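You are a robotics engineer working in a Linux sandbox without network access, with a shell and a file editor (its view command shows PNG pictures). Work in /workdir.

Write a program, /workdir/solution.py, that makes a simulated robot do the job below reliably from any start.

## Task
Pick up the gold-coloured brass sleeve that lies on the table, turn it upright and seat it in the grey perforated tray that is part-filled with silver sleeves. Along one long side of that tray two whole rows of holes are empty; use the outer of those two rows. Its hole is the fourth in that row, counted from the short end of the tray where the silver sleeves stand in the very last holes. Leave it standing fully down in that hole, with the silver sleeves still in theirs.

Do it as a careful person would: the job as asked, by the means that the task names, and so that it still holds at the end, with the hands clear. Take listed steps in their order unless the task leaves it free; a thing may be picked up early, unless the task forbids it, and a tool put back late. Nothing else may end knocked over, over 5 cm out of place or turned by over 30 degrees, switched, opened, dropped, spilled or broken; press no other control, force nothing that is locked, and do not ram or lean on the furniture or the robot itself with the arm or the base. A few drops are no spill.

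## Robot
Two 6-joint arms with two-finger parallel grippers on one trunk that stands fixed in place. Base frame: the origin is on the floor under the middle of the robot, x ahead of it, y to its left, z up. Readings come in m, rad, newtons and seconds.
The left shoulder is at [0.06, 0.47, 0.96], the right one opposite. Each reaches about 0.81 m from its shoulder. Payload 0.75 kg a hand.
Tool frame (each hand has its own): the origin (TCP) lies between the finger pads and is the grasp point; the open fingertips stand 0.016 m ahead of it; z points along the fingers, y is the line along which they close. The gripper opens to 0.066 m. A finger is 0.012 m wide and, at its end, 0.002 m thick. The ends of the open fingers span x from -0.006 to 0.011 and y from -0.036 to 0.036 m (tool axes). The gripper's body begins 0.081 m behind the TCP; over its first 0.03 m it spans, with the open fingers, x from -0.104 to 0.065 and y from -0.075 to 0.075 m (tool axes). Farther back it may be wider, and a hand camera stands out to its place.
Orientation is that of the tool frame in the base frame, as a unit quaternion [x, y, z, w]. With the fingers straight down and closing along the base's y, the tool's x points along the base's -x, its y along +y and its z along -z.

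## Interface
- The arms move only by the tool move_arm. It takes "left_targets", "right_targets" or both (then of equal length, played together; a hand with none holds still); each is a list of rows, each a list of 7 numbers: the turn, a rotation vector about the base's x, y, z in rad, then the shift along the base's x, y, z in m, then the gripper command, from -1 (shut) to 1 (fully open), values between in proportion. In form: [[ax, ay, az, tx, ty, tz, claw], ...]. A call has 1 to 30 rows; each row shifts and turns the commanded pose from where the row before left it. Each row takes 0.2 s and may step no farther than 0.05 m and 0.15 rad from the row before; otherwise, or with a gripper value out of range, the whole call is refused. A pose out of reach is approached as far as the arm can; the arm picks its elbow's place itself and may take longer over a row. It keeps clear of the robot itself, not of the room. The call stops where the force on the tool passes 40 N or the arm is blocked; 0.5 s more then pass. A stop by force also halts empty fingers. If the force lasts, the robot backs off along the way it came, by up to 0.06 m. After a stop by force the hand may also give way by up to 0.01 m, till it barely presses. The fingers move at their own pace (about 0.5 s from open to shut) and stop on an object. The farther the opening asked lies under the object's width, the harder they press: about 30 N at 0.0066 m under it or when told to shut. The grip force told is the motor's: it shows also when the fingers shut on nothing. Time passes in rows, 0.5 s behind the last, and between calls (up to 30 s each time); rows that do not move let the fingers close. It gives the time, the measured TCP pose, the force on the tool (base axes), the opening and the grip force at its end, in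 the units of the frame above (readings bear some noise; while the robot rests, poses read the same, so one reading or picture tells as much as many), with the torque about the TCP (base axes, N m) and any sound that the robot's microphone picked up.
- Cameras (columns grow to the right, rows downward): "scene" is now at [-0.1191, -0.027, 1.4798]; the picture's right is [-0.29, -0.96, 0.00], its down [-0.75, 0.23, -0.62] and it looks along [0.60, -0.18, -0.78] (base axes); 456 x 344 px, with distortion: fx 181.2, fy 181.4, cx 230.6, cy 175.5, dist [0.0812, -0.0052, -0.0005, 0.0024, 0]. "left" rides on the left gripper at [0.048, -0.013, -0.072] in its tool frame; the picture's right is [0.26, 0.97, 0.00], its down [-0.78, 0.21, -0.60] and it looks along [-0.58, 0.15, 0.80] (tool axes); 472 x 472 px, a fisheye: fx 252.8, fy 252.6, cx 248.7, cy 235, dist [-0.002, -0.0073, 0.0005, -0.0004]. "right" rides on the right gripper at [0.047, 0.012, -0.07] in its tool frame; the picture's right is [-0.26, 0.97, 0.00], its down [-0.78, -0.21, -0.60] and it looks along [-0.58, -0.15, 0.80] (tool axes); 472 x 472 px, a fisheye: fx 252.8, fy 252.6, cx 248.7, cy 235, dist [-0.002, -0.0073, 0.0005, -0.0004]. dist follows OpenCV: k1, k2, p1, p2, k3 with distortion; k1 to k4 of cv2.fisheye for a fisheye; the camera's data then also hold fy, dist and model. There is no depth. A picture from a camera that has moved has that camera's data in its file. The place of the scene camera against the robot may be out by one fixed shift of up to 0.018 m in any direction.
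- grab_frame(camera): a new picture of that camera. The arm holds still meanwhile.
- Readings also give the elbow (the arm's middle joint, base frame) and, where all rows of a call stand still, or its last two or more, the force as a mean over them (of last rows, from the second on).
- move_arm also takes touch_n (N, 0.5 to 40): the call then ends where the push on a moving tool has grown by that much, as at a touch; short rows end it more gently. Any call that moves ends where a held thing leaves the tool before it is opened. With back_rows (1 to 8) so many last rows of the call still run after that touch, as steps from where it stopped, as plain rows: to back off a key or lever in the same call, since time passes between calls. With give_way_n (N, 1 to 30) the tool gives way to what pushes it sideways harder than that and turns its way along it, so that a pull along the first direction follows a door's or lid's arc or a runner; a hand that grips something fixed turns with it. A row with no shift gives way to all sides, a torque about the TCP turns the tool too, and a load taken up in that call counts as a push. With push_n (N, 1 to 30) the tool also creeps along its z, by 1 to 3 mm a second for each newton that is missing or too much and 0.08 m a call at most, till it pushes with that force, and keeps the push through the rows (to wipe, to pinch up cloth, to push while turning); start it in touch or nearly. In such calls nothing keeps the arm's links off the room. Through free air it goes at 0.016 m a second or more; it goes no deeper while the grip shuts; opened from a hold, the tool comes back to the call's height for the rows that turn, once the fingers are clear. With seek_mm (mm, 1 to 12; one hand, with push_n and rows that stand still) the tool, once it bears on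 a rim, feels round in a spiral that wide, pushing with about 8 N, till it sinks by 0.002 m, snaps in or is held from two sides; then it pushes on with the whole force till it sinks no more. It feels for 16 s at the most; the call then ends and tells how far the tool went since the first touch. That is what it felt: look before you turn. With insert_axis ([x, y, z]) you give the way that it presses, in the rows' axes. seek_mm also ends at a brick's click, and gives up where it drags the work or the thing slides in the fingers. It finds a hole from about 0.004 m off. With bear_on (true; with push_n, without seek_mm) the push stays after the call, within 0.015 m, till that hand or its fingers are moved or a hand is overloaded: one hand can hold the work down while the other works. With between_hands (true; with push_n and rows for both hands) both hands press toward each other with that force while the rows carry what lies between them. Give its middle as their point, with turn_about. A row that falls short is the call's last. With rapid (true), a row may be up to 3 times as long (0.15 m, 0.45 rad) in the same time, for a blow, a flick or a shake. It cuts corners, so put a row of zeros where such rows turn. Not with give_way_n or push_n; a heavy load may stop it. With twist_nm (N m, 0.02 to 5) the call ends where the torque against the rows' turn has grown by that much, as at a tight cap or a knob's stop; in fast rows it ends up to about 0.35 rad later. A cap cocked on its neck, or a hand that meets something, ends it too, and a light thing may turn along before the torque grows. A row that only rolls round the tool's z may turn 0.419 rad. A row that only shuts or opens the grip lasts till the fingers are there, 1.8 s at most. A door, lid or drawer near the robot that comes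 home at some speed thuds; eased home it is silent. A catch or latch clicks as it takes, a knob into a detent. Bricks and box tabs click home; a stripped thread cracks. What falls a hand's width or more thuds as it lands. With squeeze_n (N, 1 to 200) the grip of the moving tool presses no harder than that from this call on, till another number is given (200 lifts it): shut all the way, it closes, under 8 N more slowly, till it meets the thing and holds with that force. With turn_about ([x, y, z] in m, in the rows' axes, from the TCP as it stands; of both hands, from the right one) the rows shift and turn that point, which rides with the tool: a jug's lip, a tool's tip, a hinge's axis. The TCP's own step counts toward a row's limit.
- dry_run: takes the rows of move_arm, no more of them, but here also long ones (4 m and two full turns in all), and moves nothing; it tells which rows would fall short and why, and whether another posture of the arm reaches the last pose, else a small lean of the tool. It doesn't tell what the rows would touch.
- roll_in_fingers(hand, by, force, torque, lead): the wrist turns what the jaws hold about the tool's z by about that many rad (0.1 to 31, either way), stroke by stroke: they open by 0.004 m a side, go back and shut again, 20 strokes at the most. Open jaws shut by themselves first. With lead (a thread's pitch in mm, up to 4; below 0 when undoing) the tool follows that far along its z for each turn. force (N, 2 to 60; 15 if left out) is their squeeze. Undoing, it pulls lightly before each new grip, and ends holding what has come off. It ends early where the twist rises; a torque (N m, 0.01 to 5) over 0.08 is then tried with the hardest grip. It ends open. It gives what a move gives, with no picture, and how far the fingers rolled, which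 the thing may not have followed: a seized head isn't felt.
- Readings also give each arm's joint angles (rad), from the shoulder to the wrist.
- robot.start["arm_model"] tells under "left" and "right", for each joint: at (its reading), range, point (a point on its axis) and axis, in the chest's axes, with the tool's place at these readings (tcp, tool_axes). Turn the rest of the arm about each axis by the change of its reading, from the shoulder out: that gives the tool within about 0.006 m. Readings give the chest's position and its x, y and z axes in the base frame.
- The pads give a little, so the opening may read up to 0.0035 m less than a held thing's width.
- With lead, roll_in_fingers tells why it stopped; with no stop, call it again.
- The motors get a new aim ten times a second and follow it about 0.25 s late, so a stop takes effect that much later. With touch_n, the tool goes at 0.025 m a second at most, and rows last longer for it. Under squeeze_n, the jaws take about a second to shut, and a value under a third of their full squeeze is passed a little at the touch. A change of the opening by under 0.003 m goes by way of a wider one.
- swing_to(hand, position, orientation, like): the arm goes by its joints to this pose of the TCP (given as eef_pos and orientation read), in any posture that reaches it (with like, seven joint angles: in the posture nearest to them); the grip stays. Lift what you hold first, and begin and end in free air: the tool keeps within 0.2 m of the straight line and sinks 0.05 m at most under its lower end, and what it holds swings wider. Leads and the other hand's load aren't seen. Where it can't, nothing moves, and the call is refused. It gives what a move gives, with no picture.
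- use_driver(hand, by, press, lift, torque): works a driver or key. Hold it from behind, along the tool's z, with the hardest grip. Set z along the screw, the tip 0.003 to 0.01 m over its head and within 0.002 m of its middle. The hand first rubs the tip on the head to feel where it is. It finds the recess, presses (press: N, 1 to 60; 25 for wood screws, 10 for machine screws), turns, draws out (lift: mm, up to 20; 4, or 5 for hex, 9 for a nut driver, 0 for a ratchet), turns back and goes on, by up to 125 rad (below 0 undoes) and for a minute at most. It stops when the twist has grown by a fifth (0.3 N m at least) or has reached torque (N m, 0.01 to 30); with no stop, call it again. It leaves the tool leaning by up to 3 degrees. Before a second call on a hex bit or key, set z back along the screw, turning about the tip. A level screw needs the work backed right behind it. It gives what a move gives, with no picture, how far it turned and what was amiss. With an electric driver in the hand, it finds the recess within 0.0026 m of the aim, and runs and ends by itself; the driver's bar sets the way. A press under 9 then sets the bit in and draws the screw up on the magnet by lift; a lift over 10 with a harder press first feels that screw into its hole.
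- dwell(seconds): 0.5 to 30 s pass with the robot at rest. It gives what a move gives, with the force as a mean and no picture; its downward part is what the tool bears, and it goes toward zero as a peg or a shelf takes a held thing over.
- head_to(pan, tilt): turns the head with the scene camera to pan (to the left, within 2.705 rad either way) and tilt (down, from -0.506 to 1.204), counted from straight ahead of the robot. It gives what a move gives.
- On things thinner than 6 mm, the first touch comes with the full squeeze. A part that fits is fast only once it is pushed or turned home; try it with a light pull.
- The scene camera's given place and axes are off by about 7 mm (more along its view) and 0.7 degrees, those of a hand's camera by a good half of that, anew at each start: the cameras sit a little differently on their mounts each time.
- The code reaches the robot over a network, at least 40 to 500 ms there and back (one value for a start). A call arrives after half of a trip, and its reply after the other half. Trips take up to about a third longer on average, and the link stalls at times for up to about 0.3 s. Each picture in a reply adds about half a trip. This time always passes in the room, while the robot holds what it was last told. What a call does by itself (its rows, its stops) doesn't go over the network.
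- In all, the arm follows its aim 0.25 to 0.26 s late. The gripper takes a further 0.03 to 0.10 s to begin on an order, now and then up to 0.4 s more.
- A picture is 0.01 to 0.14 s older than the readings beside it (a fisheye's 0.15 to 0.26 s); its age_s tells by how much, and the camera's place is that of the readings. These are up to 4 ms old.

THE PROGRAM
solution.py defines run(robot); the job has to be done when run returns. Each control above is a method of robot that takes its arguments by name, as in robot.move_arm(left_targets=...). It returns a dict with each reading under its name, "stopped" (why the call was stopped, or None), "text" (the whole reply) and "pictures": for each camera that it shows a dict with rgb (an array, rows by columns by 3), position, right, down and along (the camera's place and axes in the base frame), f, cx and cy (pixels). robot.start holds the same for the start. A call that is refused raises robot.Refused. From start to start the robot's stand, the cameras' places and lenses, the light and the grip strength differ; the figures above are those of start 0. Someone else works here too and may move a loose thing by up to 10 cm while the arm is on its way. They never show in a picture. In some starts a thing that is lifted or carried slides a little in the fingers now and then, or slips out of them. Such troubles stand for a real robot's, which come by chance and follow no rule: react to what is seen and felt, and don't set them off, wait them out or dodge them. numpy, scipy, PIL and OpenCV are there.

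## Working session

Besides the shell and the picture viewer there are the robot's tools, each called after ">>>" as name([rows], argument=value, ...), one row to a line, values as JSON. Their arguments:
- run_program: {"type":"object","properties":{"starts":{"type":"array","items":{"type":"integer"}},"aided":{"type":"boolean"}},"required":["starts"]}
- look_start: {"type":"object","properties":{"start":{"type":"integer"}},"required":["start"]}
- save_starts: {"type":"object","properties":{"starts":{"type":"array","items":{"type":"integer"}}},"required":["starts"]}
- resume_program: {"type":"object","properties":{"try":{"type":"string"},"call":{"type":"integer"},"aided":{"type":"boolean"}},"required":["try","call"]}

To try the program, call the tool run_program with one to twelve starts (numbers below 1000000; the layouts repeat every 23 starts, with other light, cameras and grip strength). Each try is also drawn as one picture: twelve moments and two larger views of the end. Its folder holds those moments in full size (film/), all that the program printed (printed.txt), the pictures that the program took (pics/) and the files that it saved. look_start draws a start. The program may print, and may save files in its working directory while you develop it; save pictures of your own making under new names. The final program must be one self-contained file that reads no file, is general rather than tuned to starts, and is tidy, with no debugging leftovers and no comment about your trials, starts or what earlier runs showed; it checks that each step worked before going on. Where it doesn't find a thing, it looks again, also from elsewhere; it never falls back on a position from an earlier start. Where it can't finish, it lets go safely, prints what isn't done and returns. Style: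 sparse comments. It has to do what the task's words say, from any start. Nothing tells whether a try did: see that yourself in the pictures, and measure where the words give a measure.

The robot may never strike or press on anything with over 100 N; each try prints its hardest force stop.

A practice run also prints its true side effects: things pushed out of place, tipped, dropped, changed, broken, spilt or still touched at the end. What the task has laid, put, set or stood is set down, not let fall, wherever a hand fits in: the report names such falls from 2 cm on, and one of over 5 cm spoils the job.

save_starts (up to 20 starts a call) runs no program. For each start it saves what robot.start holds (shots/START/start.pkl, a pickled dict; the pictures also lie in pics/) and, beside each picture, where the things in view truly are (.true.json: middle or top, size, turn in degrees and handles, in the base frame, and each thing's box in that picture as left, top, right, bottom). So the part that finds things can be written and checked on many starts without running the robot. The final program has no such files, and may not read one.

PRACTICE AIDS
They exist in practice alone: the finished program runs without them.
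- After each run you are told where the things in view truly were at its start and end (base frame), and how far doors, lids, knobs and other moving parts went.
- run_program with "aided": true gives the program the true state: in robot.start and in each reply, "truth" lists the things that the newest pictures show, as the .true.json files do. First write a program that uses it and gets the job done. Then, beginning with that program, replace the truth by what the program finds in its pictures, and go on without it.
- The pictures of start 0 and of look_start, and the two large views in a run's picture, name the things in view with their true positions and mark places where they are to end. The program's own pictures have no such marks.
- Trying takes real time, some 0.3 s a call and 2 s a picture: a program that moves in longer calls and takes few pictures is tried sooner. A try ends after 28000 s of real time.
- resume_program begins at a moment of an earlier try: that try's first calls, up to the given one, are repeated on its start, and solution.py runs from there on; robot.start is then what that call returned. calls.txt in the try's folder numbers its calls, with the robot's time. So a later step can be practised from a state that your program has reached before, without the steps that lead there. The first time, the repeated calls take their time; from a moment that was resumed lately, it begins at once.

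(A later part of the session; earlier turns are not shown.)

```bash
cd /workdir && cat dev/p2_sleeve.py dev/p3_arm.py
```

```text
# ---------------------------------------------------------------- the brass sleeve

def gold_map(view):
    """Yellowness of each pixel, with the camera's colour cast taken out."""
    rgb = view.rgb
    top, low = rgb.max(2), rgb.min(2)
    greys = rgb[(low > 70) & (top < 225) & (top - low < 0.25 * top)]
    if len(greys) > 500:
        rgb = rgb / np.median(greys / greys.mean(1, keepdims=True), axis=0)
    red, green, blue = np.moveaxis(rgb, 2, 0)
    return np.minimum(red, 1.15 * green) - blue - 0.5 * np.maximum(green - red, 0)


def lying_candidates(view, pose, centre, half):
    """Gold bars of the sleeve's size on the level plane through centre: (contrast, ends), best first."""
    step = 0.002
    grid = plane_grid(centre, half, step)
    flat = np.nan_to_num(view.sample(view.gold, view.project(grid, pose))).astype(np.float32)
    flat = cv2.morphologyEx(np.minimum(flat, 90), cv2.MORPH_TOPHAT, np.ones((11, 11), np.uint8))
    x, y = np.meshgrid(*[np.arange(-30, 31) * step] * 2)
    headings = np.arange(24) * np.pi / 24
    scores = []
    for heading in headings:
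        along, across = x * np.cos(heading) + y * np.sin(heading), y * np.cos(heading) - x * np.sin(heading)

        def mean(a, b, length, width):
            box = ((np.abs(along - a) <= length / 2) & (np.abs(across - b) <= width / 2)).astype(np.float32)
            return cv2.filter2D(flat, -1, box / box.sum())

        body = np.min([mean(a, 0, 0.016, 0.005) for a in (-0.017, 0, 0.017)], 0)
        around = [mean(0, b, 0.05, 0.005) for b in (-0.012, 0.012)] + [mean(a, 0, 0.012, 0.01) for a in (-0.048, 0.048)]
        scores.append(0.5 * (body + mean(0, 0, 0.06, 0.005)) - np.max(around, 0) - 2 * np.maximum(12 - body, 0))
    best, which = np.max(scores, 0), np.argmax(scores, 0)
    peaks = np.argwhere((best == ndimage.maximum_filter(best, 21)) & (best > 12))
    found = []
    for r, c in peaks:
        ends = grid[r, c] + np.outer([-0.5, 0.5], level(headings[which[r, c]])) * SLEEVE_LENGTH
        core = np.linspace(0.008, 0.057, 20), np.linspace(-0.002, 0.002, 5)
        gold, red = (np.nan_to_num(strip(view, pose, ends, image, *core)[0]) for image in (view.gold, view.rgb[..., 0]))
        saturation = np.median(gold) / (np.median(red) + 1)
        if saturation > 0.15:
            found.append((best[r, c] * min(saturation / 0.3, 1.0) ** 2, ends))
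    return sorted(found, key=lambda f: -f[0])


def strip(view, pose, ends, image, along, across):
    """The image on a flat strip that runs along the sleeve and faces the camera, and the strip's pixels."""
    axis = unit(ends[1] - ends[0])
    side = unit(np.cross(axis, ends.mean(0) - pose.p))
    pixels = view.project(ends[0] + along[:, None, None] * axis + across[None, :, None] * side, pose)
    return view.sample(image, pixels), side


def trace_axis(view, pose, ends, reach):
    """Shift a stretch of the sleeve's axis across the line of sight onto the gold in the picture."""
    step = 0.00025
    length = np.linalg.norm(ends[1] - ends[0])
    along = np.linspace(0.03, 0.97, 40) * length
    across = np.arange(-reach - 0.015, reach + 0.015, step)
    values, side = strip(view, pose, ends, view.gold, along, across)
    body = ndimage.uniform_filter1d(np.clip(np.nan_to_num(values), 0, 45), 28, axis=1)
    ridge = body - np.maximum(np.roll(body, 36, 1), np.roll(body, -36, 1))
    offsets = np.arange(-int(reach / step), int(reach / step) + 1, 2) + len(across) // 2
    first, last = np.meshgrid(offsets, offsets, indexing="ij")
    columns = np.round(first[..., None] + (last - first)[..., None] * along / length).astype(int)
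    score = ridge[np.arange(len(along)), columns].mean(-1)
    i, j = np.unravel_index(np.argmax(score), score.shape)
    view.line_score = score[i, j]  #dbg
    if score[i, j] < 7:
        return None
    ends = ends + np.outer(across[[offsets[i], offsets[j]]], side)

    across = np.arange(-0.009, 0.009, step)
    for _ in range(2):
        values, side = strip(view, pose, ends, view.gold, along, across)
        found = []
        for part in np.array_split(np.arange(len(along)), 10):
            profile = values[part].mean(0)
            edges = [falling_edge(profile[::way], across[::way] * way, SLEEVE_RADIUS) for way in (-1, 1)]
            if None not in edges:
                found.append((along[part].mean(), (edges[1] - edges[0]) / 2, edges[1] + edges[0]))
        if len(found) < 4:
            return None
        at, centre, width = np.array(found).T
        line = least_squares(lambda x: x[0] + (x[1] - x[0]) * at / length - centre, np.zeros(2),
                             loss="cauchy", f_scale=0.00015, x_scale=0.001).x
        ends = ends + np.outer(line, side)
    view.width = np.median(width)
    return ends


def falling_edge(profile, at, expected):
    """Where the gold falls off near the expected place, or None."""
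    inner = profile[(at > expected - 0.004) & (at < expected - 0.001)]
    outer = profile[(at > expected + 0.002) & (at < expected + 0.005)]
    if min(len(inner), len(outer)) < 3 or not np.isfinite(np.r_[inner, outer]).all():
        return None
    high, low = np.percentile(inner, 70), np.median(outer)
    if high - low < 8:
        return None
    k = np.flatnonzero((profile > (high + low) / 2) & (at < expected + 0.0025))[-1]
    return at[k] + (at[1] - at[0]) * np.clip((profile[k] - (high + low) / 2) / (profile[k] - profile[k + 1] + 1e-9), 0, 1)


def trace_end(view, pose, ends, reach):
    """The place on the axis, within reach of ends[1], where the sleeve's outline ends; or None."""
    step = 0.00025
    length = np.linalg.norm(ends[1] - ends[0])
    along = length + np.arange(-reach - 0.014, reach + 0.014, step)
    values, _ = strip(view, pose, ends, view.gold, along, np.arange(-0.0025, 0.0026, 0.0005))
    beside, _ = strip(view, pose, ends, view.gold, along, np.array([-0.009, -0.008, 0.008, 0.009]))
    profile = np.percentile(values, 65, axis=1)
    mean = ndimage.uniform_filter1d(np.minimum(np.nan_to_num(profile - np.median(beside, axis=1)), 35), 48)
    drop = np.roll(mean, 24) - np.roll(mean, -24)
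    drop[np.abs(along - length) > reach] = 0
    k = np.argmax(drop)
    if drop[k] < 8 or mean[k + 24] > 0.6 * mean[k - 24]:
        return None
    slope = np.nan_to_num(np.roll(profile, 4) - np.roll(profile, -4))
    k += np.argmax(slope[k - 10:k + 7]) - 10
    edge = falling_edge(profile, along, along[k])
    return None if edge is None else ends[0] + edge * unit(ends[1] - ends[0])


def overhang(ends, camera):
    """How far past ends[1] the rim of the end face seems to reach, seen from the camera."""
    ray, axis = unit(ends[1] - camera), unit(ends[1] - ends[0])
    return 0.9 * SLEEVE_RADIUS * abs(ray @ axis) / max(np.linalg.norm(np.cross(ray, axis)), 0.3)


def part_of(ends, start, stop):
    return ends[0] + np.outer([start, stop], unit(ends[1] - ends[0]))


def lying_sleeve(view, pose, ends, reach=0.01):
    """The ends of the lying sleeve, its known length giving the distance; None if it is not there."""
    for _ in range(2):
        middle = trace_axis(view, pose, part_of(ends, 0.008, SLEEVE_LENGTH - 0.008), reach)
        if middle is None:
            return None
        line = part_of(middle, -0.008, SLEEVE_LENGTH - 0.008)
        tips = [trace_end(view, pose, line[::way], reach + 0.006) for way in (-1, 1)]
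        if tips[0] is None or tips[1] is None:
            return None
        flat = (tips - pose.p) * ((ends.mean(0)[2] - pose.p[2]) / (tips - pose.p)[:, 2:]) + pose.p
        extra = np.array([overhang(flat[::-1], pose.p), overhang(flat, pose.p)])
        scale = (SLEEVE_LENGTH + extra.sum()) / np.linalg.norm(flat[1] - flat[0])
        if not 0.7 < scale < 1.4:
            return None
        ends = part_of(pose.p + (flat - pose.p) * scale, extra[0], extra[0] + SLEEVE_LENGTH)
        reach = 0.003
    return ends if 0.005 < view.width < 0.013 else None


def sight_upright(view, pose, ends, reach, hidden_top):
    """What one picture shows of an upright sleeve (top, foot): two points of its axis, and its ends."""
    shown = min(SLEEVE_LENGTH - 0.004, ends[0][2] - 0.004)
    if shown - hidden_top < 0.01:
        return None
    middle = trace_axis(view, pose, part_of(ends, hidden_top, shown), reach)
    if middle is None:
        return None
    line = part_of(middle, -hidden_top, SLEEVE_LENGTH - hidden_top)
    top = trace_end(view, pose, line[::-1], reach + 0.004)
    foot = trace_end(view, pose, line, reach + 0.004) if ends[1][2] > 0.001 else None
    return pose.p, middle, (top, foot)


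def fit_upright(sightings, prior, doubt):
    """The sleeve's ends that best suit the sightings and a prior that may be out by doubt."""
    def ends_for(x):
        return part_of(prior + x.reshape(2, 3), 0, SLEEVE_LENGTH)

    def misses(x):
        ends, found = ends_for(x), []
        for camera, middle, tips in sightings:
            normal = unit(np.cross(ends[0] - camera, ends[1] - camera))
            found += list((middle - camera) @ normal / 0.00025)
            for tip, way in zip(tips, (-1, 1)):
                if tip is not None:
                    model = part_of(ends[::way], 0, SLEEVE_LENGTH + overhang(ends[::way], camera))[1]
                    found.append((tip - camera) @ unit(np.cross(normal, model - camera)) / (0.0006 if way > 0 else 0.001))
        return np.array(found)

    def cost(x):
        return np.r_[misses(x), (ends_for(x) - prior).ravel() / doubt, (prior[1] + x[3:] - ends_for(x)[1]) / 0.001]

    x = least_squares(cost, np.zeros(6), x_scale=0.001).x
    x = least_squares(cost, x, loss="cauchy", f_scale=1.5, x_scale=0.001).x
    return ends_for(x), misses(x)


# ---------------------------------------------------------------- the arms

REAL_JOINTS = [0, 1, 3, 4, 5, 6]
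FULL_OPENING = 0.066
# A joint sticks until its command leads it by about PLAY, then lands within about JITTER (rad).
PLAY = np.array([0.002, 0.022, 0.007, 0.004, 0.004, 0.004])
JITTER = np.array([0.0004, 0.001, 0.002, 0.002, 0.0015, 0.002])
SUBSETS = np.array(list(itertools.product([0.0, 1.0], repeat=6)))


class Trouble(Exception):
    """A step did not work."""


def tool_axes(heading, tilt, camera_up):
    """Fingers leaning from straight down towards the heading, closing level."""
    z = np.sin(tilt) * level(heading) - np.cos(tilt) * UP
    x = (np.cos(tilt) * level(heading) + np.sin(tilt) * UP) * (1 if camera_up else -1)
    return np.column_stack([x, np.cross(z, x), z])


def placed(R, point, at):
    """The pose with axes R that brings a point of its own frame to a place."""
    return Pose(R, at - R @ point)


class Chain:
    """An arm's kinematics, from the model that the robot tells."""

    def __init__(self, start, side):
        model = start["arm_model"][side]
        chest = Pose(Rotation.from_matrix(np.transpose(start["chest axes"])).as_matrix(), start["chest position"])
        self.at, self.range = (np.array(model[key])[REAL_JOINTS] for key in ("at", "range"))
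        self.points = chest(np.array(model["point"])[REAL_JOINTS])
        self.axes = unit(np.array(model["axis"])[REAL_JOINTS]) @ chest.R.T
        self.tool = chest @ Pose(Rotation.from_matrix(np.transpose(model["tool_axes"])).as_matrix(), model["tcp"])
        self.shoulder, self.wrist = self.points[1], self.tool.inv()(self.points[4])
        self.span = np.linalg.norm(np.diff(self.points[[1, 2, 4]], axis=0), axis=1).sum()

    def links(self, q):
        moved, points, axes = Pose(), [], []
        for point, axis, turn in zip(self.points, self.axes, rot(self.axes * (q - self.at)[:, None])):
            points.append(moved(point))
            axes.append(moved.R @ axis)
            moved = moved @ Pose(turn, point - turn @ point)
        return moved @ self.tool, np.array(points), np.array(axes)

    def forward(self, q):
        return self.links(q)[0]

    def inverse(self, goal, q):
        """Joint angles for the goal near q, and what is left of the error."""
        for _ in range(50):
            tool, points, axes = self.links(q)
            wrist = tool(self.wrist)
            error = np.r_[goal(self.wrist) - wrist, 0.2 * rotvec(goal.R @ tool.R.T)]
            if np.linalg.norm(error) < 1e-6:
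                break
            J = np.vstack([np.cross(axes, wrist - points).T, 0.2 * axes.T])
            step = J.T @ np.linalg.solve(J @ J.T + 1e-6 * np.eye(6), error)
            q = q + np.concatenate([part / max(1.0, np.abs(part).max() / 0.4) for part in (step[:3], step[3:])])
        return q, np.linalg.norm(error)

    def posture(self, goal):
        """Joint angles for the goal with the elbow up and room to spare, or None."""
        out = goal(self.wrist) - self.shoulder
        if np.linalg.norm(out) > self.span - 0.008:
            return None
        pan = self.at[0] + (heading_of(out) - heading_of(self.points[4] - self.shoulder)) * self.axes[0, 2]
        q, error = self.inverse(goal, np.r_[pan, self.at[1:3], 0.0, 1.0, 0.0])
        q = wrapped(q)
        if q[4] < 0:
            q = wrapped(q * [1, 1, 1, 1, -1, 1] + [0, 0, 0, np.pi, 0, np.pi])
        inside = (q > self.range[:, 0] + 0.08).all() and (q < self.range[:, 1] - 0.08).all()
        return q if error < 1e-4 and inside else None


class Arm:
    def __init__(self, robot, side):
        self.robot, self.side = robot, side
        self.chain = Chain(robot.start, side)
        self.outwards = np.sign(self.chain.shoulder[1])
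        self.read(robot.start)
        self.aim, self.command, self.claw = self.pose, self.q, 1.0
        self.slack = np.zeros(6)
        self.holding = False
        self.camera = self.pose.inv() @ View(robot.start["pictures"][side]).pose

    def read(self, reply):
        self.pose = Pose(Rotation.from_quat(reply[f"{self.side}_orientation"]).as_matrix(), reply[f"{self.side}_eef_pos"])
        self.q = np.array(reply[f"{self.side}_joint angles"])[REAL_JOINTS]
        self.opening = float(reply[f"{self.side}_opening"])
        self.stopped = reply["stopped"]
        self.fell_short = f"{self.side} hand out of reach" in reply["text"]
        self.force = np.array(reply[f"{self.side}_force"])

    def check_hold(self):
        if self.holding and self.opening < SLEEVE_RADIUS:
            self.holding = False
            raise Trouble("the sleeve slipped out of the fingers")

    def look(self):
        return View(self.robot.grab_frame(camera=self.side)["pictures"][self.side])

    def rows(self, poses):
        return [[float(v) for v in (*rotvec(b.R @ a.R.T), *(b.p - a.p), self.claw)]
                for a, b in zip([self.aim] + poses, poses)]

    def clears_body(self, above, goal):
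        """Whether the robot's own body leaves room to go down from one pose to the other."""
        poses = [self.chain.forward(q) for q in np.linspace(self.command, self.chain.posture(above), 16)[1:]]
        return "robot's body" not in self.robot.dry_run(**{f"{self.side}_targets": self.rows(poses + [goal])})["text"]

    def follow(self, poses, rest=1):
        """Send the commanded pose through the poses, one row each."""
        rows, before, lead = self.rows(poses + poses[-1:] * rest), self.q, self.command - self.q
        for i in range(0, len(rows), 30):
            self.read(self.robot.move_arm(**{f"{self.side}_targets": rows[i:i + 30]}))
            if self.stopped or self.fell_short:
                break
        self.aim = self.pose if self.stopped else self.chain.forward(self.q + lead) if self.fell_short else poses[-1]
        self.command = self.chain.inverse(self.aim, self.q)[0]
        moved, pushed = self.q - before, 0.0 if self.stopped else self.command - self.q - lead
        self.slack = np.where(np.abs(moved) > 0.004, np.sign(moved) * PLAY, np.clip(self.slack + pushed, -PLAY, PLAY))
        note(self, 'move')  #dbg
        self.check_hold()

    def line(self, q_from, q_to):
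        """Tool poses, close together, along a straight line in joint space."""
        count = int(np.abs(q_to - q_from).max() / 0.015) + 1
        return [self.chain.forward(q) for q in np.linspace(q_from, q_to, count + 1)[1:]]

    def trace(self, poses):
        """Follow closely spaced poses at an easy pace."""
        kept = [self.aim]
        for pose in poses[:-1]:
            if np.linalg.norm(pose.p - kept[-1].p) > 0.018 or np.linalg.norm(rotvec(pose.R @ kept[-1].R.T)) > 0.085:
                kept.append(pose)
        self.follow(kept[1:] + poses[-1:])

    def miss(self, goal, point):
        return np.r_[goal(point) - self.pose(point), rotvec(goal.R @ self.pose.R.T)]

    def step(self, goal, point, weights):
        """One step towards the goal, by those joints that gain more than their jitter spoils; False if none does."""
        want = self.miss(goal, point)
        want /= max(1.0, np.linalg.norm(want[:3]) / 0.03, np.linalg.norm(want[3:]) / 0.12)
        _, points, axes = self.chain.links(self.q)
        J = np.vstack([np.cross(axes, self.pose(point) - points).T, axes.T]) * weights[:, None]
        parts = J * SUBSETS[:, None]
        normal = parts.swapaxes(1, 2) @ parts + 0.003 ** 2 * np.eye(6)
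        turns = np.linalg.solve(normal, (want * weights @ parts)[..., None])[..., 0]
        take_up = (np.sign(turns) * PLAY - self.slack) * SUBSETS
        noise = (JITTER + 0.05 * np.abs(turns) + 0.2 * np.minimum(np.abs(take_up), 0.015)) * SUBSETS
        cost = ((turns @ J.T - want * weights) ** 2).sum(1) + noise ** 2 @ (J ** 2).sum(0)
        best = np.argmin(cost)
        if best == 0:
            return False
        # The shoulder's play is taken up by degrees on the way down, where too much would be a blow.
        turn = turns[best] / max(1.0, np.abs(turns[best]).max() / 0.3) + np.minimum(take_up[best], 0.014)
        self.trace(self.line(self.command, self.command + turn))
        return True

    def reach(self, goal, point, weights, within, tries=4):
        """Step until the pose as read, rather than as commanded, is at the goal."""
        for _ in range(tries + int(np.linalg.norm(self.miss(goal, point) * weights) / 0.015)):
            if np.linalg.norm(self.miss(goal, point) * weights) < within or not self.step(goal, point, weights):
                break

    def sink(self, goal, point, weights):
        """Lower the point in short steps on the plumb line through its goal; True if something bears it on the way."""
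        floor, lag, free = goal(point)[2], 0.0, self.force[2]
        for _ in range(30):
            height = self.pose(point)[2]
            if height < floor + 0.001:
                return False
            drop = np.clip(height - floor, 0.002, 0.003)
            taut = self.slack[1] > 0.9 * PLAY[1]
            self.step(goal.shifted(UP * (height - drop - floor)), point, weights)
            sunk = height - self.pose(point)[2]
            if self.stopped:
                break
            if sunk > 0.5 * drop or not taut:
                lag, free = 0.0, self.force[2]
            elif self.fell_short:
                return False
            else:
                lag += drop - sunk
                if lag > 0.0075 or self.force[2] > free + 5:
                    break
        return True

    def grip(self, opening):
        self.holding = False
        self.claw = float(np.clip(2 * opening / FULL_OPENING - 1, -1, 1))
        self.follow([self.aim], rest=3)
```

```bash
cd /workdir && cat dev/p4_job.py dev/log.py tools/lib.py tools/brief.py
```

```text
# ---------------------------------------------------------------- the job

GRIP = np.array([0.001, 0.0, 0.0125])    # where the sleeve's axis crosses the fingers, tool frame
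GRIP_FROM_END = 0.016
PICK_TILTS = np.radians([30, 26, 22, 18])
STANDING = SLEEVE_LENGTH - HOLE_DEPTH    # height of a seated sleeve over the tray
HULL = np.array([(x, y, z) for z in (-0.081, -0.111) for x, width in ((-0.104, 0.03), (-0.04, 0.075), (0.04, 0.075), (0.065, 0.03))
                 for y in np.linspace(-width, width, 7)])
# Weights of a pose's errors: shifts along x, y, z, then turns about them in metres a radian.
ROUGH = np.array([1, 1, 1, 0.15, 0.15, 0.15])
PICKING = np.array([1, 1, 1, 0.06, 0.06, 0.08])
ALIGNING = np.array([1, 1, 0.4, 0.04, 0.04, 0.01])
SINKING = np.array([1, 1, 1, 0.04, 0.04, 0.01])


def grasp_pose(ends, tilt, turn=0.0):
    """The hand's pose to grip a lying sleeve near ends[0], leaning so that a roll will stand it up."""
    axis = unit(ends[1] - ends[0])
    return placed(tool_axes(heading_of(axis) + turn, tilt, True), GRIP, ends[0] + GRIP_FROM_END * axis)


def upright_pose(held, heading, foot):
    """The hand's pose that stands the held sleeve (top, foot in the tool frame) with its foot at a place."""
    R = tool_axes(heading, np.pi / 2 - PICK_TILTS[1], False)
    return placed(turn_between(R @ unit(held[0] - held[1]), UP) @ R, held[1], foot)


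def lying_pose(held, heading, top):
    """The hand's pose that lays the held sleeve level along a heading, its gripped end at a place."""
    R = tool_axes(heading, PICK_TILTS[1], True)
    return placed(turn_between(R @ unit(held[1] - held[0]), level(heading)) @ R, held[0], top)


class Job:
    def __init__(self, robot):
        self.arms = [Arm(robot, "left"), Arm(robot, "right")]
        # Each arm's readings err in their own way, so each has its own idea of where the tray is:
        # levelled for planning moves, and as last sighted for foretelling the next picture.
        self.tray, self.sighted = {}, {}
        self.goal = self.empty = None
        self.holder = self.held = self.heading = self.picked = self.hint = None

    def other(self, arm):
        return self.arms[arm is self.arms[0]]

    def hole(self, arm):
        return self.tray[arm](HOLES[self.goal])

    # ------------------------------------------------------------ moving about

    def clearance(self, arm, points, margin):
        """How far the lowest of the points is over the table, the tray or the silver sleeves."""
        local = self.tray[arm].inv()(points)
        floor = np.where((np.abs(local[:, :2]) < TRAY_SIZE[:2] / 2 + margin).all(1), 0.0, -TRAY_SIZE[2])
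        silver = HOLES if self.empty is None else HOLES[~self.empty]
        near = cKDTree(silver[:, :2]).query(local[:, :2])[0] < margin + SLEEVE_RADIUS
        return (local[:, 2] - np.where(near, STANDING, floor)).min()

    def travel(self, arm, goal):
        """Swing the arm to a pose in free air, arching over what stands on the table."""
        q = arm.chain.posture(goal)
        if q is None:
            raise Trouble(f"the {arm.side} arm cannot reach the place")
        poses = arm.line(arm.command, q)
        if self.tray:
            points = np.vstack([HULL, GRIP] + ([self.held] if arm.holding else []))
            room = np.array([self.clearance(arm, pose(points), 0.025) for pose in poses])
            lift = ndimage.uniform_filter1d(ndimage.maximum_filter1d(np.maximum(0.05 - room, 0), 15), 15)
            poses = [pose.shifted(UP * up) for pose, up in zip(poses, lift)]
        arm.trace([arm.aim.shifted(s * (poses[0].p - arm.aim.p)) for s in np.linspace(0, 1, 20)] + poses)
        note(arm, 'travel')  #dbg
        arm.reach(goal, GRIP, ROUGH, 0.012)

    def rise(self, arm, by):
        arm.reach(arm.pose.shifted(UP * by), GRIP, PICKING, 0.008)

    def park(self, arm):
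        self.travel(arm, Pose(tool_axes(0, 0, False), arm.chain.shoulder + [0.25, -0.15 * arm.outwards, 0.06]))

    def make_room(self, arm, goal):
        """Park the other arm if it is near where this one is to go."""
        other = self.other(arm)
        mine, theirs = (pose(np.vstack([HULL, GRIP, arm.chain.wrist]))[:, 1] * arm.outwards for pose in (goal, other.pose))
        if theirs.max() > mine.min() - 0.02:
            self.park(other)

    def peer(self, arm, place, heading, back, height, tilt):
        """A picture of a place from back and above; None where the arm cannot get there."""
        goal = placed(tool_axes(heading, tilt, False), arm.camera.p, place - back * level(heading) + height * UP)
        if arm.chain.posture(goal) is None:
            return None
        self.make_room(arm, goal)
        self.travel(arm, goal)
        return arm.look()

    def sweep(self, first):
        """Pictures of the table from each hand: from where it is, then from other places."""
        arms = first, self.other(first)
        for arm in arms:
            yield arm, arm.look()
        for (ahead, aside), arm in itertools.product(itertools.product((0.42, 0.55, 0.3), (0.1, 0.33)), arms):
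            view = self.peer(arm, np.r_[ahead, aside * arm.outwards, arm.chain.shoulder[2]], 0.0, 0.12, 0.1, 0.0)
            if view is not None:
                yield arm, view

    # ------------------------------------------------------------ the tray

    def keep_tray(self, arm, view, pose, both=False):
        sighted = view.pose @ pose.inv()
        tray = placed(rot(UP * heading_of(sighted.R[:, 0])), pose.p, view.pose.p)
        if both or np.linalg.norm(tray.p - self.tray[arm].p) > 0.06:
            self.tray[self.other(arm)] = self.sighted[self.other(arm)] = tray
        self.tray[arm], self.sighted[arm] = tray, sighted

    def see_tray(self, arm, view, tracking=False):
        """The camera's pose in the tray frame, or None."""
        guess = self.sighted[arm].inv() @ view.pose
        pose = find_tray(view, guess, np.outer([0] if tracking else [0, -0.025, 0.025], UP), 0.24, self.empty)
        if pose is None and tracking:
            pose = fit_rims(view, guess, self.empty)
        note(arm, 'tray', pose, guess, view)  #dbg
        if pose is not None:
            self.keep_tray(arm, view, pose)
        return pose

    def find_hole(self):
        """Find the tray, read which of its holes are empty and count out the goal."""
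        for arm, view in self.sweep(self.arms[1]):
            centres = view.pose.p + [0.15, 0, 0] - np.outer([0.15, 0.2, 0.26, 0.34], UP)
            pose = find_tray(view, view.pose, centres, 0.35)
            if pose is None:
                continue
            self.keep_tray(arm, view, pose, both=True)
            arm = min(self.arms, key=lambda a: np.linalg.norm(a.chain.shoulder - self.tray[a].p))
            across = heading_of(self.tray[arm].R[:, 1] * np.sign(self.tray[arm].R[0, 1]))
            for back, height, tilt in ((0.1, 0.22, 0.15), (0.04, 0.24, -0.1), (0.13, 0.19, 0.3), (0.0, 0.22, -0.25)):
                view = self.peer(arm, self.tray[arm].p, across, back, height, tilt)
                pose = None if view is None else self.see_tray(arm, view)
                pattern = None if pose is None else read_tray(hole_contrast(view, pose, HOLES))
                if pattern is not None:
                    half_turn, self.goal, self.empty = pattern
                    self.keep_tray(arm, view, Pose(rot(UP * np.pi * half_turn)) @ pose, both=True)
                    note(self, 'hole')  #dbg
                    return
        raise Trouble("the tray and its empty rows were not found")

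    # ------------------------------------------------------------ picking up

    def spot_sleeve(self, arm, view, centre, half):
        """The ends of the lying sleeve near a place, on the table or on the tray; or None."""
        heights = self.tray[arm].p[2] + SLEEVE_RADIUS - np.array([TRAY_SIZE[2], 0.0])
        found = [f for z in heights for f in lying_candidates(view, view.pose, np.r_[centre[:2], z], half)[:3]]
        for score, ends in sorted(found, key=lambda f: -f[0]):
            ends = lying_sleeve(view, view.pose, ends)
            note(self, 'spot', score, ends)  #dbg
            if ends is not None and heights[0] - 0.05 < ends[0, 2] < heights[1] + 0.04:
                return ends
        return None

    def find_sleeve(self):
        for arm, view in self.sweep(self.holder or self.arms[0]):
            ends = self.spot_sleeve(arm, view, view.pose.p + [0.1, 0, 0], 0.3)
            if ends is not None:
                return ends
        raise Trouble("the brass sleeve was not found")

    def headings(self, arm, held):
        """The hand's possible headings for the way into the hole, those with reach to spare and a bent wrist first."""
        options = []
        for offset in np.radians([0, 5, 10, 15, 20, 25]):
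            heading = heading_of(self.hole(arm) - arm.chain.shoulder) + offset * arm.outwards
            poses = [upright_pose(held, heading, self.hole(arm) + UP * z) for z in (0.04, -HOLE_DEPTH)]
            postures = [arm.chain.posture(pose) for pose in poses]
            if all(q is not None for q in postures):
                spare = arm.chain.span - np.linalg.norm(poses[1](arm.chain.wrist) - arm.chain.shoulder)
                bend, room = min(q[4] for q in postures), self.clearance(arm, poses[1](HULL), 0.008)
                options.append((offset + 6 * max(0.35 - bend, 0) + 80 * max(0.04 - spare, 0) + 60 * max(0.012 - room, 0), heading))
        return [heading for _, heading in sorted(options)]

    def plan_grasp(self, ends):
        """The arm, the order of the ends, and the hand's lean and small turn for the best grasp."""
        options = []
        for arm, way, tilt, turn in itertools.product(self.arms, (1, -1), PICK_TILTS, (0.0, -0.2, 0.2)):
            grasp = grasp_pose(ends[::way], tilt, turn)
            postures = [arm.chain.posture(grasp.shifted(UP * z)) for z in (0.0, 0.11)]
            if all(q is not None and q[4] > 0.15 for q in postures):
                options.append((5 * abs(turn) - 3 * tilt - 2 * unit(grasp.R[:2, 2])[0], len(options), arm, way, tilt, turn))
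        for _, _, arm, way, tilt, turn in sorted(options):
            grasp = grasp_pose(ends[::way], tilt, turn)
            if (self.headings(arm, grasp_pose(ends, tilt).inv()(ends))
                    and arm.clears_body(grasp.shifted(UP * 0.11), grasp.shifted([-0.015, 0, -0.025]))):
                note(self, 'grasp', arm.side, way, np.degrees(tilt), turn)  #dbg
                return arm, way, tilt, turn
        raise Trouble("the sleeve lies where no hand can take it")

    def track_sleeve(self, arm, ends, leeway):
        """Look for the lying sleeve where it was last seen; it may have moved by leeway at the most."""
        view = arm.look()
        seen = lying_sleeve(view, view.pose, ends)
        seen = self.spot_sleeve(arm, view, ends.mean(0), 0.16) if seen is None else seen
        note(arm, 'track', seen)  #dbg
        if seen is None:
            raise Trouble("the sleeve is not where it was")
        seen = seen if (seen[1] - seen[0]) @ (ends[1] - ends[0]) > 0 else seen[::-1]
        if np.abs(seen - ends)[:, :2].max() > leeway:
            self.hint = seen
            raise Trouble("the sleeve has moved")
        return seen

    def pick_up(self):
        ends, self.hint = self.find_sleeve() if self.hint is None else self.hint, None
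        arm, way, tilt, turn = self.plan_grasp(ends)
        self.holder, ends = arm, ends[::way]
        hover = grasp_pose(ends, tilt, turn).shifted(UP * 0.11)
        self.make_room(arm, hover)
        self.travel(arm, hover)
        arm.claw = 0.0
        for height, leeway in ((0.07, 0.05), (0.035, 0.025), (0.018, 0.015)):
            ends = self.track_sleeve(arm, ends, leeway)
            arm.reach(grasp_pose(ends, tilt, turn).shifted(UP * height), GRIP, PICKING, 0.003)
        ends = self.track_sleeve(arm, ends, 0.012)
        if not arm.sink(grasp_pose(ends, tilt, turn).shifted(-0.02 * UP), GRIP, PICKING):
            raise Trouble("the fingertips did not find the table")
        note(arm, 'touch')  #dbg
        ends = self.track_sleeve(arm, ends, 0.012)
        arm.follow([arm.aim.shifted(UP * 0.005)], rest=0)
        arm.grip(0.0)
        if not SLEEVE_RADIUS < arm.opening < 2.5 * SLEEVE_RADIUS:
            raise Trouble("the fingers did not close on the sleeve")
        arm.holding, self.picked = True, ends
        lying = grasp_pose(ends, tilt)
        self.held = lying.inv()(ends) + lying.R.T @ ((arm.pose(GRIP) - lying(GRIP)) @ unit(ends[0] - ends[1]) * unit(ends[1] - ends[0]))
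        view = arm.look()
        seen = lying_sleeve(view, view.pose, arm.pose(self.held))
        note(arm, 'held', self.held, None if seen is None else arm.pose.inv()(seen))  #dbg
        self.rise(arm, 0.06)

    # ------------------------------------------------------------ seating

    def watch(self, number=0):
        """Place the free hand's camera to see the hole from across the holding hand's line."""
        arm = self.other(self.holder)
        places = [(118, 0.18, 0.12), (130, 0.17, 0.10), (135, 0.19, 0.14), (112, 0.2, 0.15)]
        for angle, back, height in places[number % 4:] + places[:number % 4]:
            heading = self.heading - arm.outwards * np.radians(angle)
            goal = placed(tool_axes(heading, 0.87, False), arm.camera.p, self.hole(arm) - back * level(heading) + height * UP)
            if arm.chain.posture(goal) is not None:
                self.travel(arm, goal)
                if self.see_tray(arm, arm.look()) is not None:
                    return
        raise Trouble("the watching hand does not see the tray")

    def measure(self, doubt):
        """The held sleeve's top and foot in the tray frame, from both hands' cameras."""
        arm, watcher = self.holder, self.other(self.holder)
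        views = {a: a.look() for a in (watcher, arm)}
        poses = {a: self.see_tray(a, view, True) for a, view in views.items()}
        if poses[watcher] is None:
            raise Trouble("the tray went out of sight")
        if poses[arm] is None:
            poses[arm] = self.sighted[arm].inv() @ views[arm].pose
        to_tray = self.sighted[arm].inv() @ arm.pose
        ends = to_tray(self.held)
        for reach in (2 * doubt + 0.002, 0.002):
            sightings = [sight_upright(views[a], poses[a], ends, reach, 0.028 if a is arm else 0.022) for a in views]
            note(self, 'sight', views, poses, sightings, ends)  #dbg
            sightings = [s for s in sightings if s is not None]
            if not sightings:
                break
            ends, misses = fit_upright(sightings, to_tray(self.held), doubt)
        note(self, 'fit', ends, misses if sightings else [])  #dbg
        self.held = to_tray.inv()(ends)
        return ends, len(sightings)

    def aligned(self, ends, height):
        """The hand's pose that stands the measured sleeve on the hole's axis, its foot at a height."""
        arm, R = self.holder, self.tray[self.holder].R
        upright = R @ turn_between(unit(ends[0] - ends[1]), UP) @ R.T
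        return placed(upright @ arm.pose.R, self.held[1], arm.pose(self.held[1]) + R @ (HOLES[self.goal] + UP * height - ends[1]))

    def carry(self):
        """Stand the sleeve up in the air and bring it over the hole."""
        arm = self.holder
        for self.heading in self.headings(arm, self.held):
            if arm.clears_body(*(upright_pose(self.held, self.heading, self.hole(arm) + UP * z) for z in (0.04, -0.06))):
                break
        else:
            raise Trouble("the hole is out of reach")
        note(self, 'heading', np.degrees(self.heading))  #dbg
        self.watch()
        sides = self.tray[arm].R[:, :2].T
        along, front = sides * np.sign(sides @ (arm.chain.shoulder - self.hole(arm)))[:, None]
        for a, b in ((0.09, 0.035), (0.12, 0.07), (0.06, 0.0), (0.15, 0.02)):
            self.travel(arm, upright_pose(self.held, self.heading, self.hole(arm) + a * along + b * front + UP * 0.06))
            if self.see_tray(arm, arm.look()) is not None:
                break
        else:
            raise Trouble("the holding hand does not see the tray")
        arm.reach(upright_pose(self.held, self.heading, self.hole(arm) + UP * 0.035), self.held[1], ROUGH, 0.006)
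        self.see_tray(arm, arm.look())

    def enter(self):
        """Line the sleeve up over the hole by sight and start it in; its measured ends."""
        arm, doubt = self.holder, 0.008
        for _ in range(20):
            ends, cameras = self.measure(doubt)
            doubt, foot, height = 0.003, self.held[1], ends[1, 2]
            off = np.linalg.norm((ends[1] - HOLES[self.goal])[:2])
            lean = np.linalg.norm(unit(ends[0] - ends[1])[:2])
            note(self, 'align', ends, off, lean, cameras)  #dbg
            if height < -0.003 and off < 0.003:
                return ends
            if height < 0.008 and off < 0.003 and lean < 0.05:
                above, inside = self.aligned(ends, min(height, 0.003)), self.aligned(ends, -0.007)
                arm.reach(above, foot, ALIGNING, 0.0007, tries=6)
                if arm.sink(inside, foot, SINKING) and (arm.pose(foot) - inside(foot))[2] > 0.004:
                    note(arm, 'rim')  #dbg
                    arm.reach(above.shifted(UP * 0.008), foot, SINKING, 0.003)
            else:
                safe = 0.005 + off + 0.05 * lean
                arm.reach(self.aligned(ends, max(min(safe, max(height, 0.005)), height - 0.02)), foot, ALIGNING, 0.001)
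        raise Trouble("the sleeve did not go into the hole")

    def lower(self, ends):
        """Take the started sleeve down until the bottom of the hole bears it."""
        arm = self.holder
        for depth in (0.016, HOLE_DEPTH + 0.008, HOLE_DEPTH + 0.008, HOLE_DEPTH + 0.008):
            before = arm.pose(self.held[1])[2]
            borne = arm.sink(self.aligned(ends, -depth), self.held[1], SINKING)
            reached = before - arm.pose(self.held[1])[2] - ends[1, 2]
            note(self, 'lower', borne, np.array(reached))  #dbg
            if reached > HOLE_DEPTH - 0.003:
                return
            if borne:
                arm.follow([arm.aim.shifted(UP * 0.005)])
            ends, _ = self.measure(0.003)
        if reached < HOLE_DEPTH / 2:
            raise Trouble("the sleeve jammed in the hole")

    def let_go(self):
        arm = self.holder
        arm.follow([arm.aim.shifted(UP * 0.005)], rest=0)
        arm.grip(0.024)
        self.rise(arm, 0.03)
        arm.reach(arm.pose.shifted(-0.05 * arm.pose.R[:, 2]), GRIP, PICKING, 0.008)

    def seated(self):
        sightings, ideal = [], HOLES[self.goal] + np.outer([STANDING, -HOLE_DEPTH], UP)
        for arm in self.arms:
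            view = arm.look()
            pose = self.see_tray(arm, view, True)
            sighting = None if pose is None else sight_upright(view, pose, ideal, 0.004, 0.003)
            if sighting is not None and sighting[2][0] is not None:
                sightings.append(sighting)
        if not sightings:
            return False
        ends = fit_upright(sightings, ideal, 0.003)[0]
        note(self, 'seated', ends - ideal, len(sightings))  #dbg
        return np.abs(ends[0] - ideal[0]).max() < 0.003

    def put_down(self):
        """Lay the held sleeve back where it was picked up."""
        arm = self.holder
        goal = lying_pose(self.held, heading_of(self.picked[1] - self.picked[0]), self.picked[0])
        self.travel(arm, goal.shifted(UP * 0.08))
        arm.reach(goal.shifted(UP * 0.025), GRIP, PICKING, 0.004)
        arm.sink(goal.shifted(-0.02 * UP), GRIP, PICKING)
        arm.grip(0.03)
        self.rise(arm, 0.1)

    def back_off(self):
        arm = self.holder
        if arm is not None and self.clearance(arm, arm.pose(np.vstack([HULL, GRIP])), 0.0) < 0.07:
            if not arm.holding:
                arm.grip(0.024)
            self.rise(arm, 0.07)

    def run(self):
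        self.find_hole()
        for _ in range(6):
            try:
                if self.holder is None or not self.holder.holding:
                    self.pick_up()
                self.carry()
                self.lower(self.enter())
                self.let_go()
            except Trouble as trouble:
                print("Trying again:", trouble)
                note(self, 'TROUBLE', trouble)  #dbg
                self.back_off()
            if self.heading is not None and not self.holder.holding and self.seated():
                break
        else:
            raise Trouble("the sleeve is not in its hole")
        self.rise(self.holder, 0.05)
        for arm in self.arms:
            self.park(arm)


def run(robot):
    robot = Log(robot)  #dbg
    try:
        Job(robot).run()
    except Trouble as trouble:
        print("Not done:", trouble)
    finally:  #dbg
        robot.save()  #dbg

import pickle,time
np.set_printoptions(precision=4,suppress=True,linewidth=200)
NOTES=[];CALLS=[]
class Log:
    def __init__(s,robot):
        s.r=robot; CALLS.clear(); NOTES.clear(); CALLS.append(('start',{},robot.start)); s.start=robot.start; s.Refused=robot.Refused
    def __getattr__(s,n):
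        def f(**k):
            r=getattr(s.r,n)(**k); CALLS.append((n,k,r)); return r
        return f
    def save(s):
        pickle.dump(CALLS,open('log.pkl','wb')); open('notes.txt','w').write('\n'.join(NOTES)+'\n')
def mm(x): return 'None' if x is None else '['+' '.join(f'{v:.1f}' for v in np.ravel(x)*1e3)+']'
def note(o,tag,*a):
    t=f'{len(CALLS)-1:3d} {tag} '
    if tag in('move','travel','touch','borne','rim'):
        t+=f'{o.side[0]} p{mm(o.pose.p)} q{np.round(o.q,2)} lead{np.round((o.command-o.q)*1e3).astype(int)} sl{np.round(o.slack/PLAY,1)} F{o.force} op{o.opening} {(o.stopped or "")[:110]}{"SHORT "+CALLS[-1][2]["text"].split("as the arm can")[-1][:110] if o.fell_short else ""}'
    elif tag=='tray':
        pose,guess,v=a
        t+=f'{o.side[0]} '+('None' if pose is None else f'cam{mm(pose.p)} d{mm(pose.p-guess.p)} r{np.round(np.degrees(rotvec(pose.R@guess.R.T)),1)}')+f' rim{np.round(getattr(v,"rim",[]),2)} opt{np.round(getattr(v,"options",[]),2).ravel()}'
    elif tag=='hole': t+=f'{o.goal} {mm(o.hole(o.arms[1]))} '+'/'.join(''.join('.' if e else 'o' for e in r) for r in o.empty.reshape(ROWS,COLUMNS))
    elif tag=='spot': t+=f'{a[0]:.1f} {mm(a[1])}'
    elif tag=='sight': t+=str([None if s is None else [x is not None for x in s[2]] for s in a[2]])+str([round(float(getattr(v,'line_score',0))) for v in a[0].values()])
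    elif tag=='fit': t+=f'{mm(a[0]-HOLES[o.goal])} m{np.round(a[1],1)}'
    elif tag=='align': t+=f'{mm(a[0]-HOLES[o.goal])} off {a[1]*1e3:.2f} lean {np.degrees(a[2]):.1f} cams {a[3]} held{mm(o.held)}'
    else: t+=' '.join(mm(x) if isinstance(x,np.ndarray) or x is None else str(x) for x in a)
    NOTES.append(' '.join(t.split()).replace('[ ','[').replace(' ]',']'))
import glob,json,pickle,sys,time
src=''.join(open(f).read() for f in sorted(glob.glob('/workdir/dev/p[0-9]_*.py'))+['/workdir/dev/log.py'])
exec(compile(src,'sol','exec'))
np.set_printoptions(precision=4,suppress=True,linewidth=200)
def load(png):
    d=json.load(open(png[:-4]+'.json')); d['rgb']=cv2.imread(png)[:,:,::-1].copy(); return d
def canvas(v,s=2): return cv2.resize(v.rgb[:,:,::-1].astype(np.uint8),None,fx=s,fy=s,interpolation=cv2.INTER_CUBIC)
def dots(im,px,s=2,col=(0,0,255),r=0):
    for p in np.reshape(px,(-1,2)):
        if np.isfinite(p).all(): cv2.circle(im,tuple(np.round((p+0.5)*s-0.5).astype(int).tolist()),r,col,-1)
def draw_tray(im,v,pose,s=2):
    dots(im,v.project(HOLES[:,None]+circle(12)*RIM_RADIUS,pose),s); dots(im,v.project(outline(0),pose),s,(255,0,255),1)
def tile(ims,cols,out='/workdir/viz/a.png'):
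    H=max(i.shape[0] for i in ims);W=max(i.shape[1] for i in ims);rows=(len(ims)+cols-1)//cols
    o=np.zeros((rows*H,cols*W,3),np.uint8)
    for k,i in enumerate(ims): o[k//cols*H:k//cols*H+i.shape[0],k%cols*W:k%cols*W+i.shape[1]]=i
    cv2.imwrite(out,o)
import sys,re,glob,os
# one paragraph a try
for d in sorted(sum([glob.glob('/workdir/runs/'+a+'*') for a in sys.argv[1:]],[]),key=lambda d:(d.split('/')[-1][:3],int(d.split('start')[-1]))):
    if not os.path.exists(d+'/notes.txt'): print(d,'no notes'); continue
    out=[];prev=None
    for l in open(d+'/notes.txt'):
        w=l.split()
        if len(w)<2: continue
        n,tag=w[0],w[1]
        if tag=='align': out.append(f"a{n}({w[7][:-1]},{w[9]},{w[11]}{'' if w[13]=='2' else ' cams'+w[13]})")
        elif tag=='grasp': out.append(f'{n}:grasp {w[2][0]}{w[3]} {float(w[4]):.0f}')
        elif tag=='tray' and w[3]=='None': out.append(f'{n}:no{w[2]}')
        elif tag=='touch': out.append(f"F{re.search(r'F.(.*?)]',l)[1].split()[2]}")
        elif tag=='rim': out.append(n+':RIM')
        elif tag in('lower','seated','TROUBLE','standing','shift'): out.append(f'{n}:'+' '.join(w[1:]))
        elif tag=='move' and ('stopped' in l or 'SHORT' in l): out.append(f"{n}:{w[2]} "+re.search(r'op[\d.]+ (.*)',l)[1][:70])
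    print(d.split('/')[-1],' '.join(out))
```

```bash
cd /workdir && ls runs | tail -12 && python tools/brief.py 011 && ls runs/011*start4* && cat runs/011*start4*/notes.txt | cut -c1-220 | head -20; tail -2 runs/011*start5*/calls.txt | cut -c1-200
```

```text
007_start1
008_start1
009_start1
010_start0
010_start1
010_start2
011_start2
011_start3
011_start4
011_start5
011_start6
011_start7
011_start2 5:grasp l1 30 F19.5 a43(31.8,10.96,3.7) a49(18.7,1.37,1.9) a55(7.9,1.12,1.2) a67(-8.3,1.12,0.6) 69:lower False [16.1] 71:nol 80:lower True [32.0] 88:seated [1.3 0.8 -1.0 -0.1 -0.2 -1.0] 2
011_start3 5:grasp l1 30 F10.4 40:nol 42:nol a42(32.9,4.26,2.1) a48(11.8,1.29,0.6) a54(8.3,2.18,0.7) a60(5.6,1.52,1.1) a71(-8.0,0.51,1.5) 75:lower False [15.4] 89:lower True [31.4] 97:seated [2.3 0.7 -1.2 -0.9 0.1 -1.1] 2
011_start4 18:nor 65:nol 68:nol 92:nor
011_start5 5:grasp l1 30 F13.5 a37(39.6,15.66,3.8) a44(21.6,0.28,1.0) a50(6.8,0.42,0.6) a59(-7.2,0.72,0.7) 62:lower False [16.6] 73:lower True [32.8] 80:seated [1.7 0.8 -1.0 0.0 -0.4 -1.0] 2
011_start6 5:grasp l1 30 F11.9 a46(32.8,11.76,1.4) a52(16.3,1.03,2.0) a58(3.9,1.71,0.5) a75(-7.2,1.21,1.2) 78:lower False [15.3] 80:nol 88:l SHORT : row 1 (row 1: the arm can't take that pose from this posture;  95:lower True [33.1] 102:seated [1.7 0.8 -0.4 0.2 -0.2 -0.4] 2
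011_start7 7:grasp l1 22 F9.9 a48(29.4,11.53,4.9) a53(20.8,2.32,2.3) a59(8.6,1.02,0.2) a62(7.7,0.31,0.8) 74:nol a74(-7.5,1.69,3.1) 77:lower False [15.5] 79:nol 87:lower True [31.1] 94:nol 95:seated [0.7 0.2 -0.6 -0.5 -1.4 -0.5] 1
calls.txt
film
film.png
log.pkl
notes.txt
pics
printed.txt
solution.py
2 move r p[335.4 -114.1 963.3] q[0.96 0.27 1.54 -0.12 1.22 0.92] lead[2 14 -2 -4 0 3] sl[1. 1. 1. -1. -1. 1.] F[2.5 2.1 6.7] op0.0658
2 travel r p[335.4 -114.1 963.3] q[0.96 0.27 1.54 -0.12 1.22 0.92] lead[2 14 -2 -4 0 3] sl[1. 1. 1. -1. -1. 1.] F[2.5 2.1 6.7] op0.0658
3 tray r cam[1.2 -101.8 225.9] d[2.4 -1.1 -1.2] r[-0.6 0.2 -0.5] rim[40. 0.47 0.34] opt[3.34 0.99 1.43 0.42 1.16 -0.03]
4 move r p[377.3 -110.8 966.4] q[0.82 0.49 1.18 0.07 1.54 0.74] lead[0 13 -16 0 7 0] sl[-1. 1. -1. 1. 1. -1.] F[-13.2 -13.4 -5.2] op0.0658
4 travel r p[377.3 -110.8 966.4] q[0.82 0.49 1.18 0.07 1.54 0.74] lead[0 13 -16 0 7 0] sl[-1. 1. -1. 1. 1. -1.] F[-13.2 -13.4 -5.2] op0.0658
5 tray r cam[-2.2 -41.3 242.4] d[-4.2 0.4 1.6] r[1. -0.5 0.3] rim[44. 0.58 0.29] opt[3.47 0.97 1.73 0.45 1.34 0.1]
6 move r p[315.4 -119.2 928.0] q[1.05 0.23 1.74 -0.28 1.03 1.1] lead[4 -16 1 -5 -2 9] sl[1. -1. 1. -1. -1. 1.] F[8.5 14.3 0.3] op0.0658
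6 travel r p[315.4 -119.2 928.0] q[1.05 0.23 1.74 -0.28 1.03 1.1] lead[4 -16 1 -5 -2 9] sl[1. -1. 1. -1. -1. 1.] F[8.5 14.3 0.3] op0.0658
7 tray r cam[5.2 -129.2 181.3] d[7.2 0.3 -1.7] r[-1.5 0.6 -0.7] rim[38. 0.26 0.31] opt[3.24 0.87 1.36 0.08 1.16 0.19]
8 move r p[403.5 -105.8 941.2] q[0.75 0.7 0.93 0.16 1.7 0.68] lead[0 15 -27 -1 15 1] sl[-1. 1. -1. 1. 1. -1.] F[-18.3 -16.5 -4.8] op0.0658
8 travel r p[403.5 -105.8 941.2] q[0.75 0.7 0.93 0.16 1.7 0.68] lead[0 15 -27 -1 15 1] sl[-1. 1. -1. 1. 1. -1.] F[-18.3 -16.5 -4.8] op0.0658
9 tray r cam[-7.5 3.1 224.1] d[-10.8 4.3 6.4] r[0.8 -1. 0.9] rim[43. 0.52 0.31] opt[3.38 0.97 1.52 0.47 1.15 0.16]
11 move r p[333.7 -112.9 950.5] q[0.97 0.31 1.53 -0.13 1.24 1.] lead[3 -19 -2 -4 1 11] sl[1. -1. 1. -1. -1. 1.] F[11.8 15.2 0.8] op0.0658
11 travel r p[333.7 -112.9 950.5] q[0.97 0.31 1.53 -0.13 1.24 1.] lead[3 -19 -2 -4 1 11] sl[1. -1. 1. -1. -1. 1.] F[11.8 15.2 0.8] op0.0658
12 tray r cam[6.4 100.1 214.3] d[6.7 1.0 3.1] r[0.9 -2.7 -5.3] rim[36. 0.45 0.34] opt[3.3 1. 1.36 0.39 1.25 0.43]
13 move r p[374.7 -111.3 965.5] q[0.82 0.48 1.21 0.07 1.52 0.82] lead[-1 17 -23 2 15 -1] sl[-1. 1. -1. 1. 1. -1.] F[-14.2 -13.6 -5.2] op0.0658
13 travel r p[374.7 -111.3 965.5] q[0.82 0.48 1.21 0.07 1.52 0.82] lead[-1 17 -23 2 15 -1] sl[-1. 1. -1. 1. 1. -1.] F[-14.2 -13.6 -5.2] op0.0658
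14 tray r cam[4.8 42.1 241.7] d[3.8 -0.2 1.4] r[-0.8 0.4 0.4] rim[44. 0.55 0.29] opt[3.4 0.99 1.46 0.37 1.17 -0.14]
15 move r p[313.3 -113.6 927.1] q[1.07 0.26 1.71 -0.3 1.07 1.2] lead[2 -19 -1 -1 -1 8] sl[1. -1. 1. -1. -1. 1.] F[8.3 13.8 -0.7] op0.0658
15 travel r p[313.3 -113.6 927.1] q[1.07 0.26 1.71 -0.3 1.07 1.2] lead[2 -19 -1 -1 -1 8] sl[1. -1. 1. -1. -1. 1.] F[8.3 13.8 -0.7] op0.0658
83 116.1 s move_arm
84 121.3 s move_arm
```

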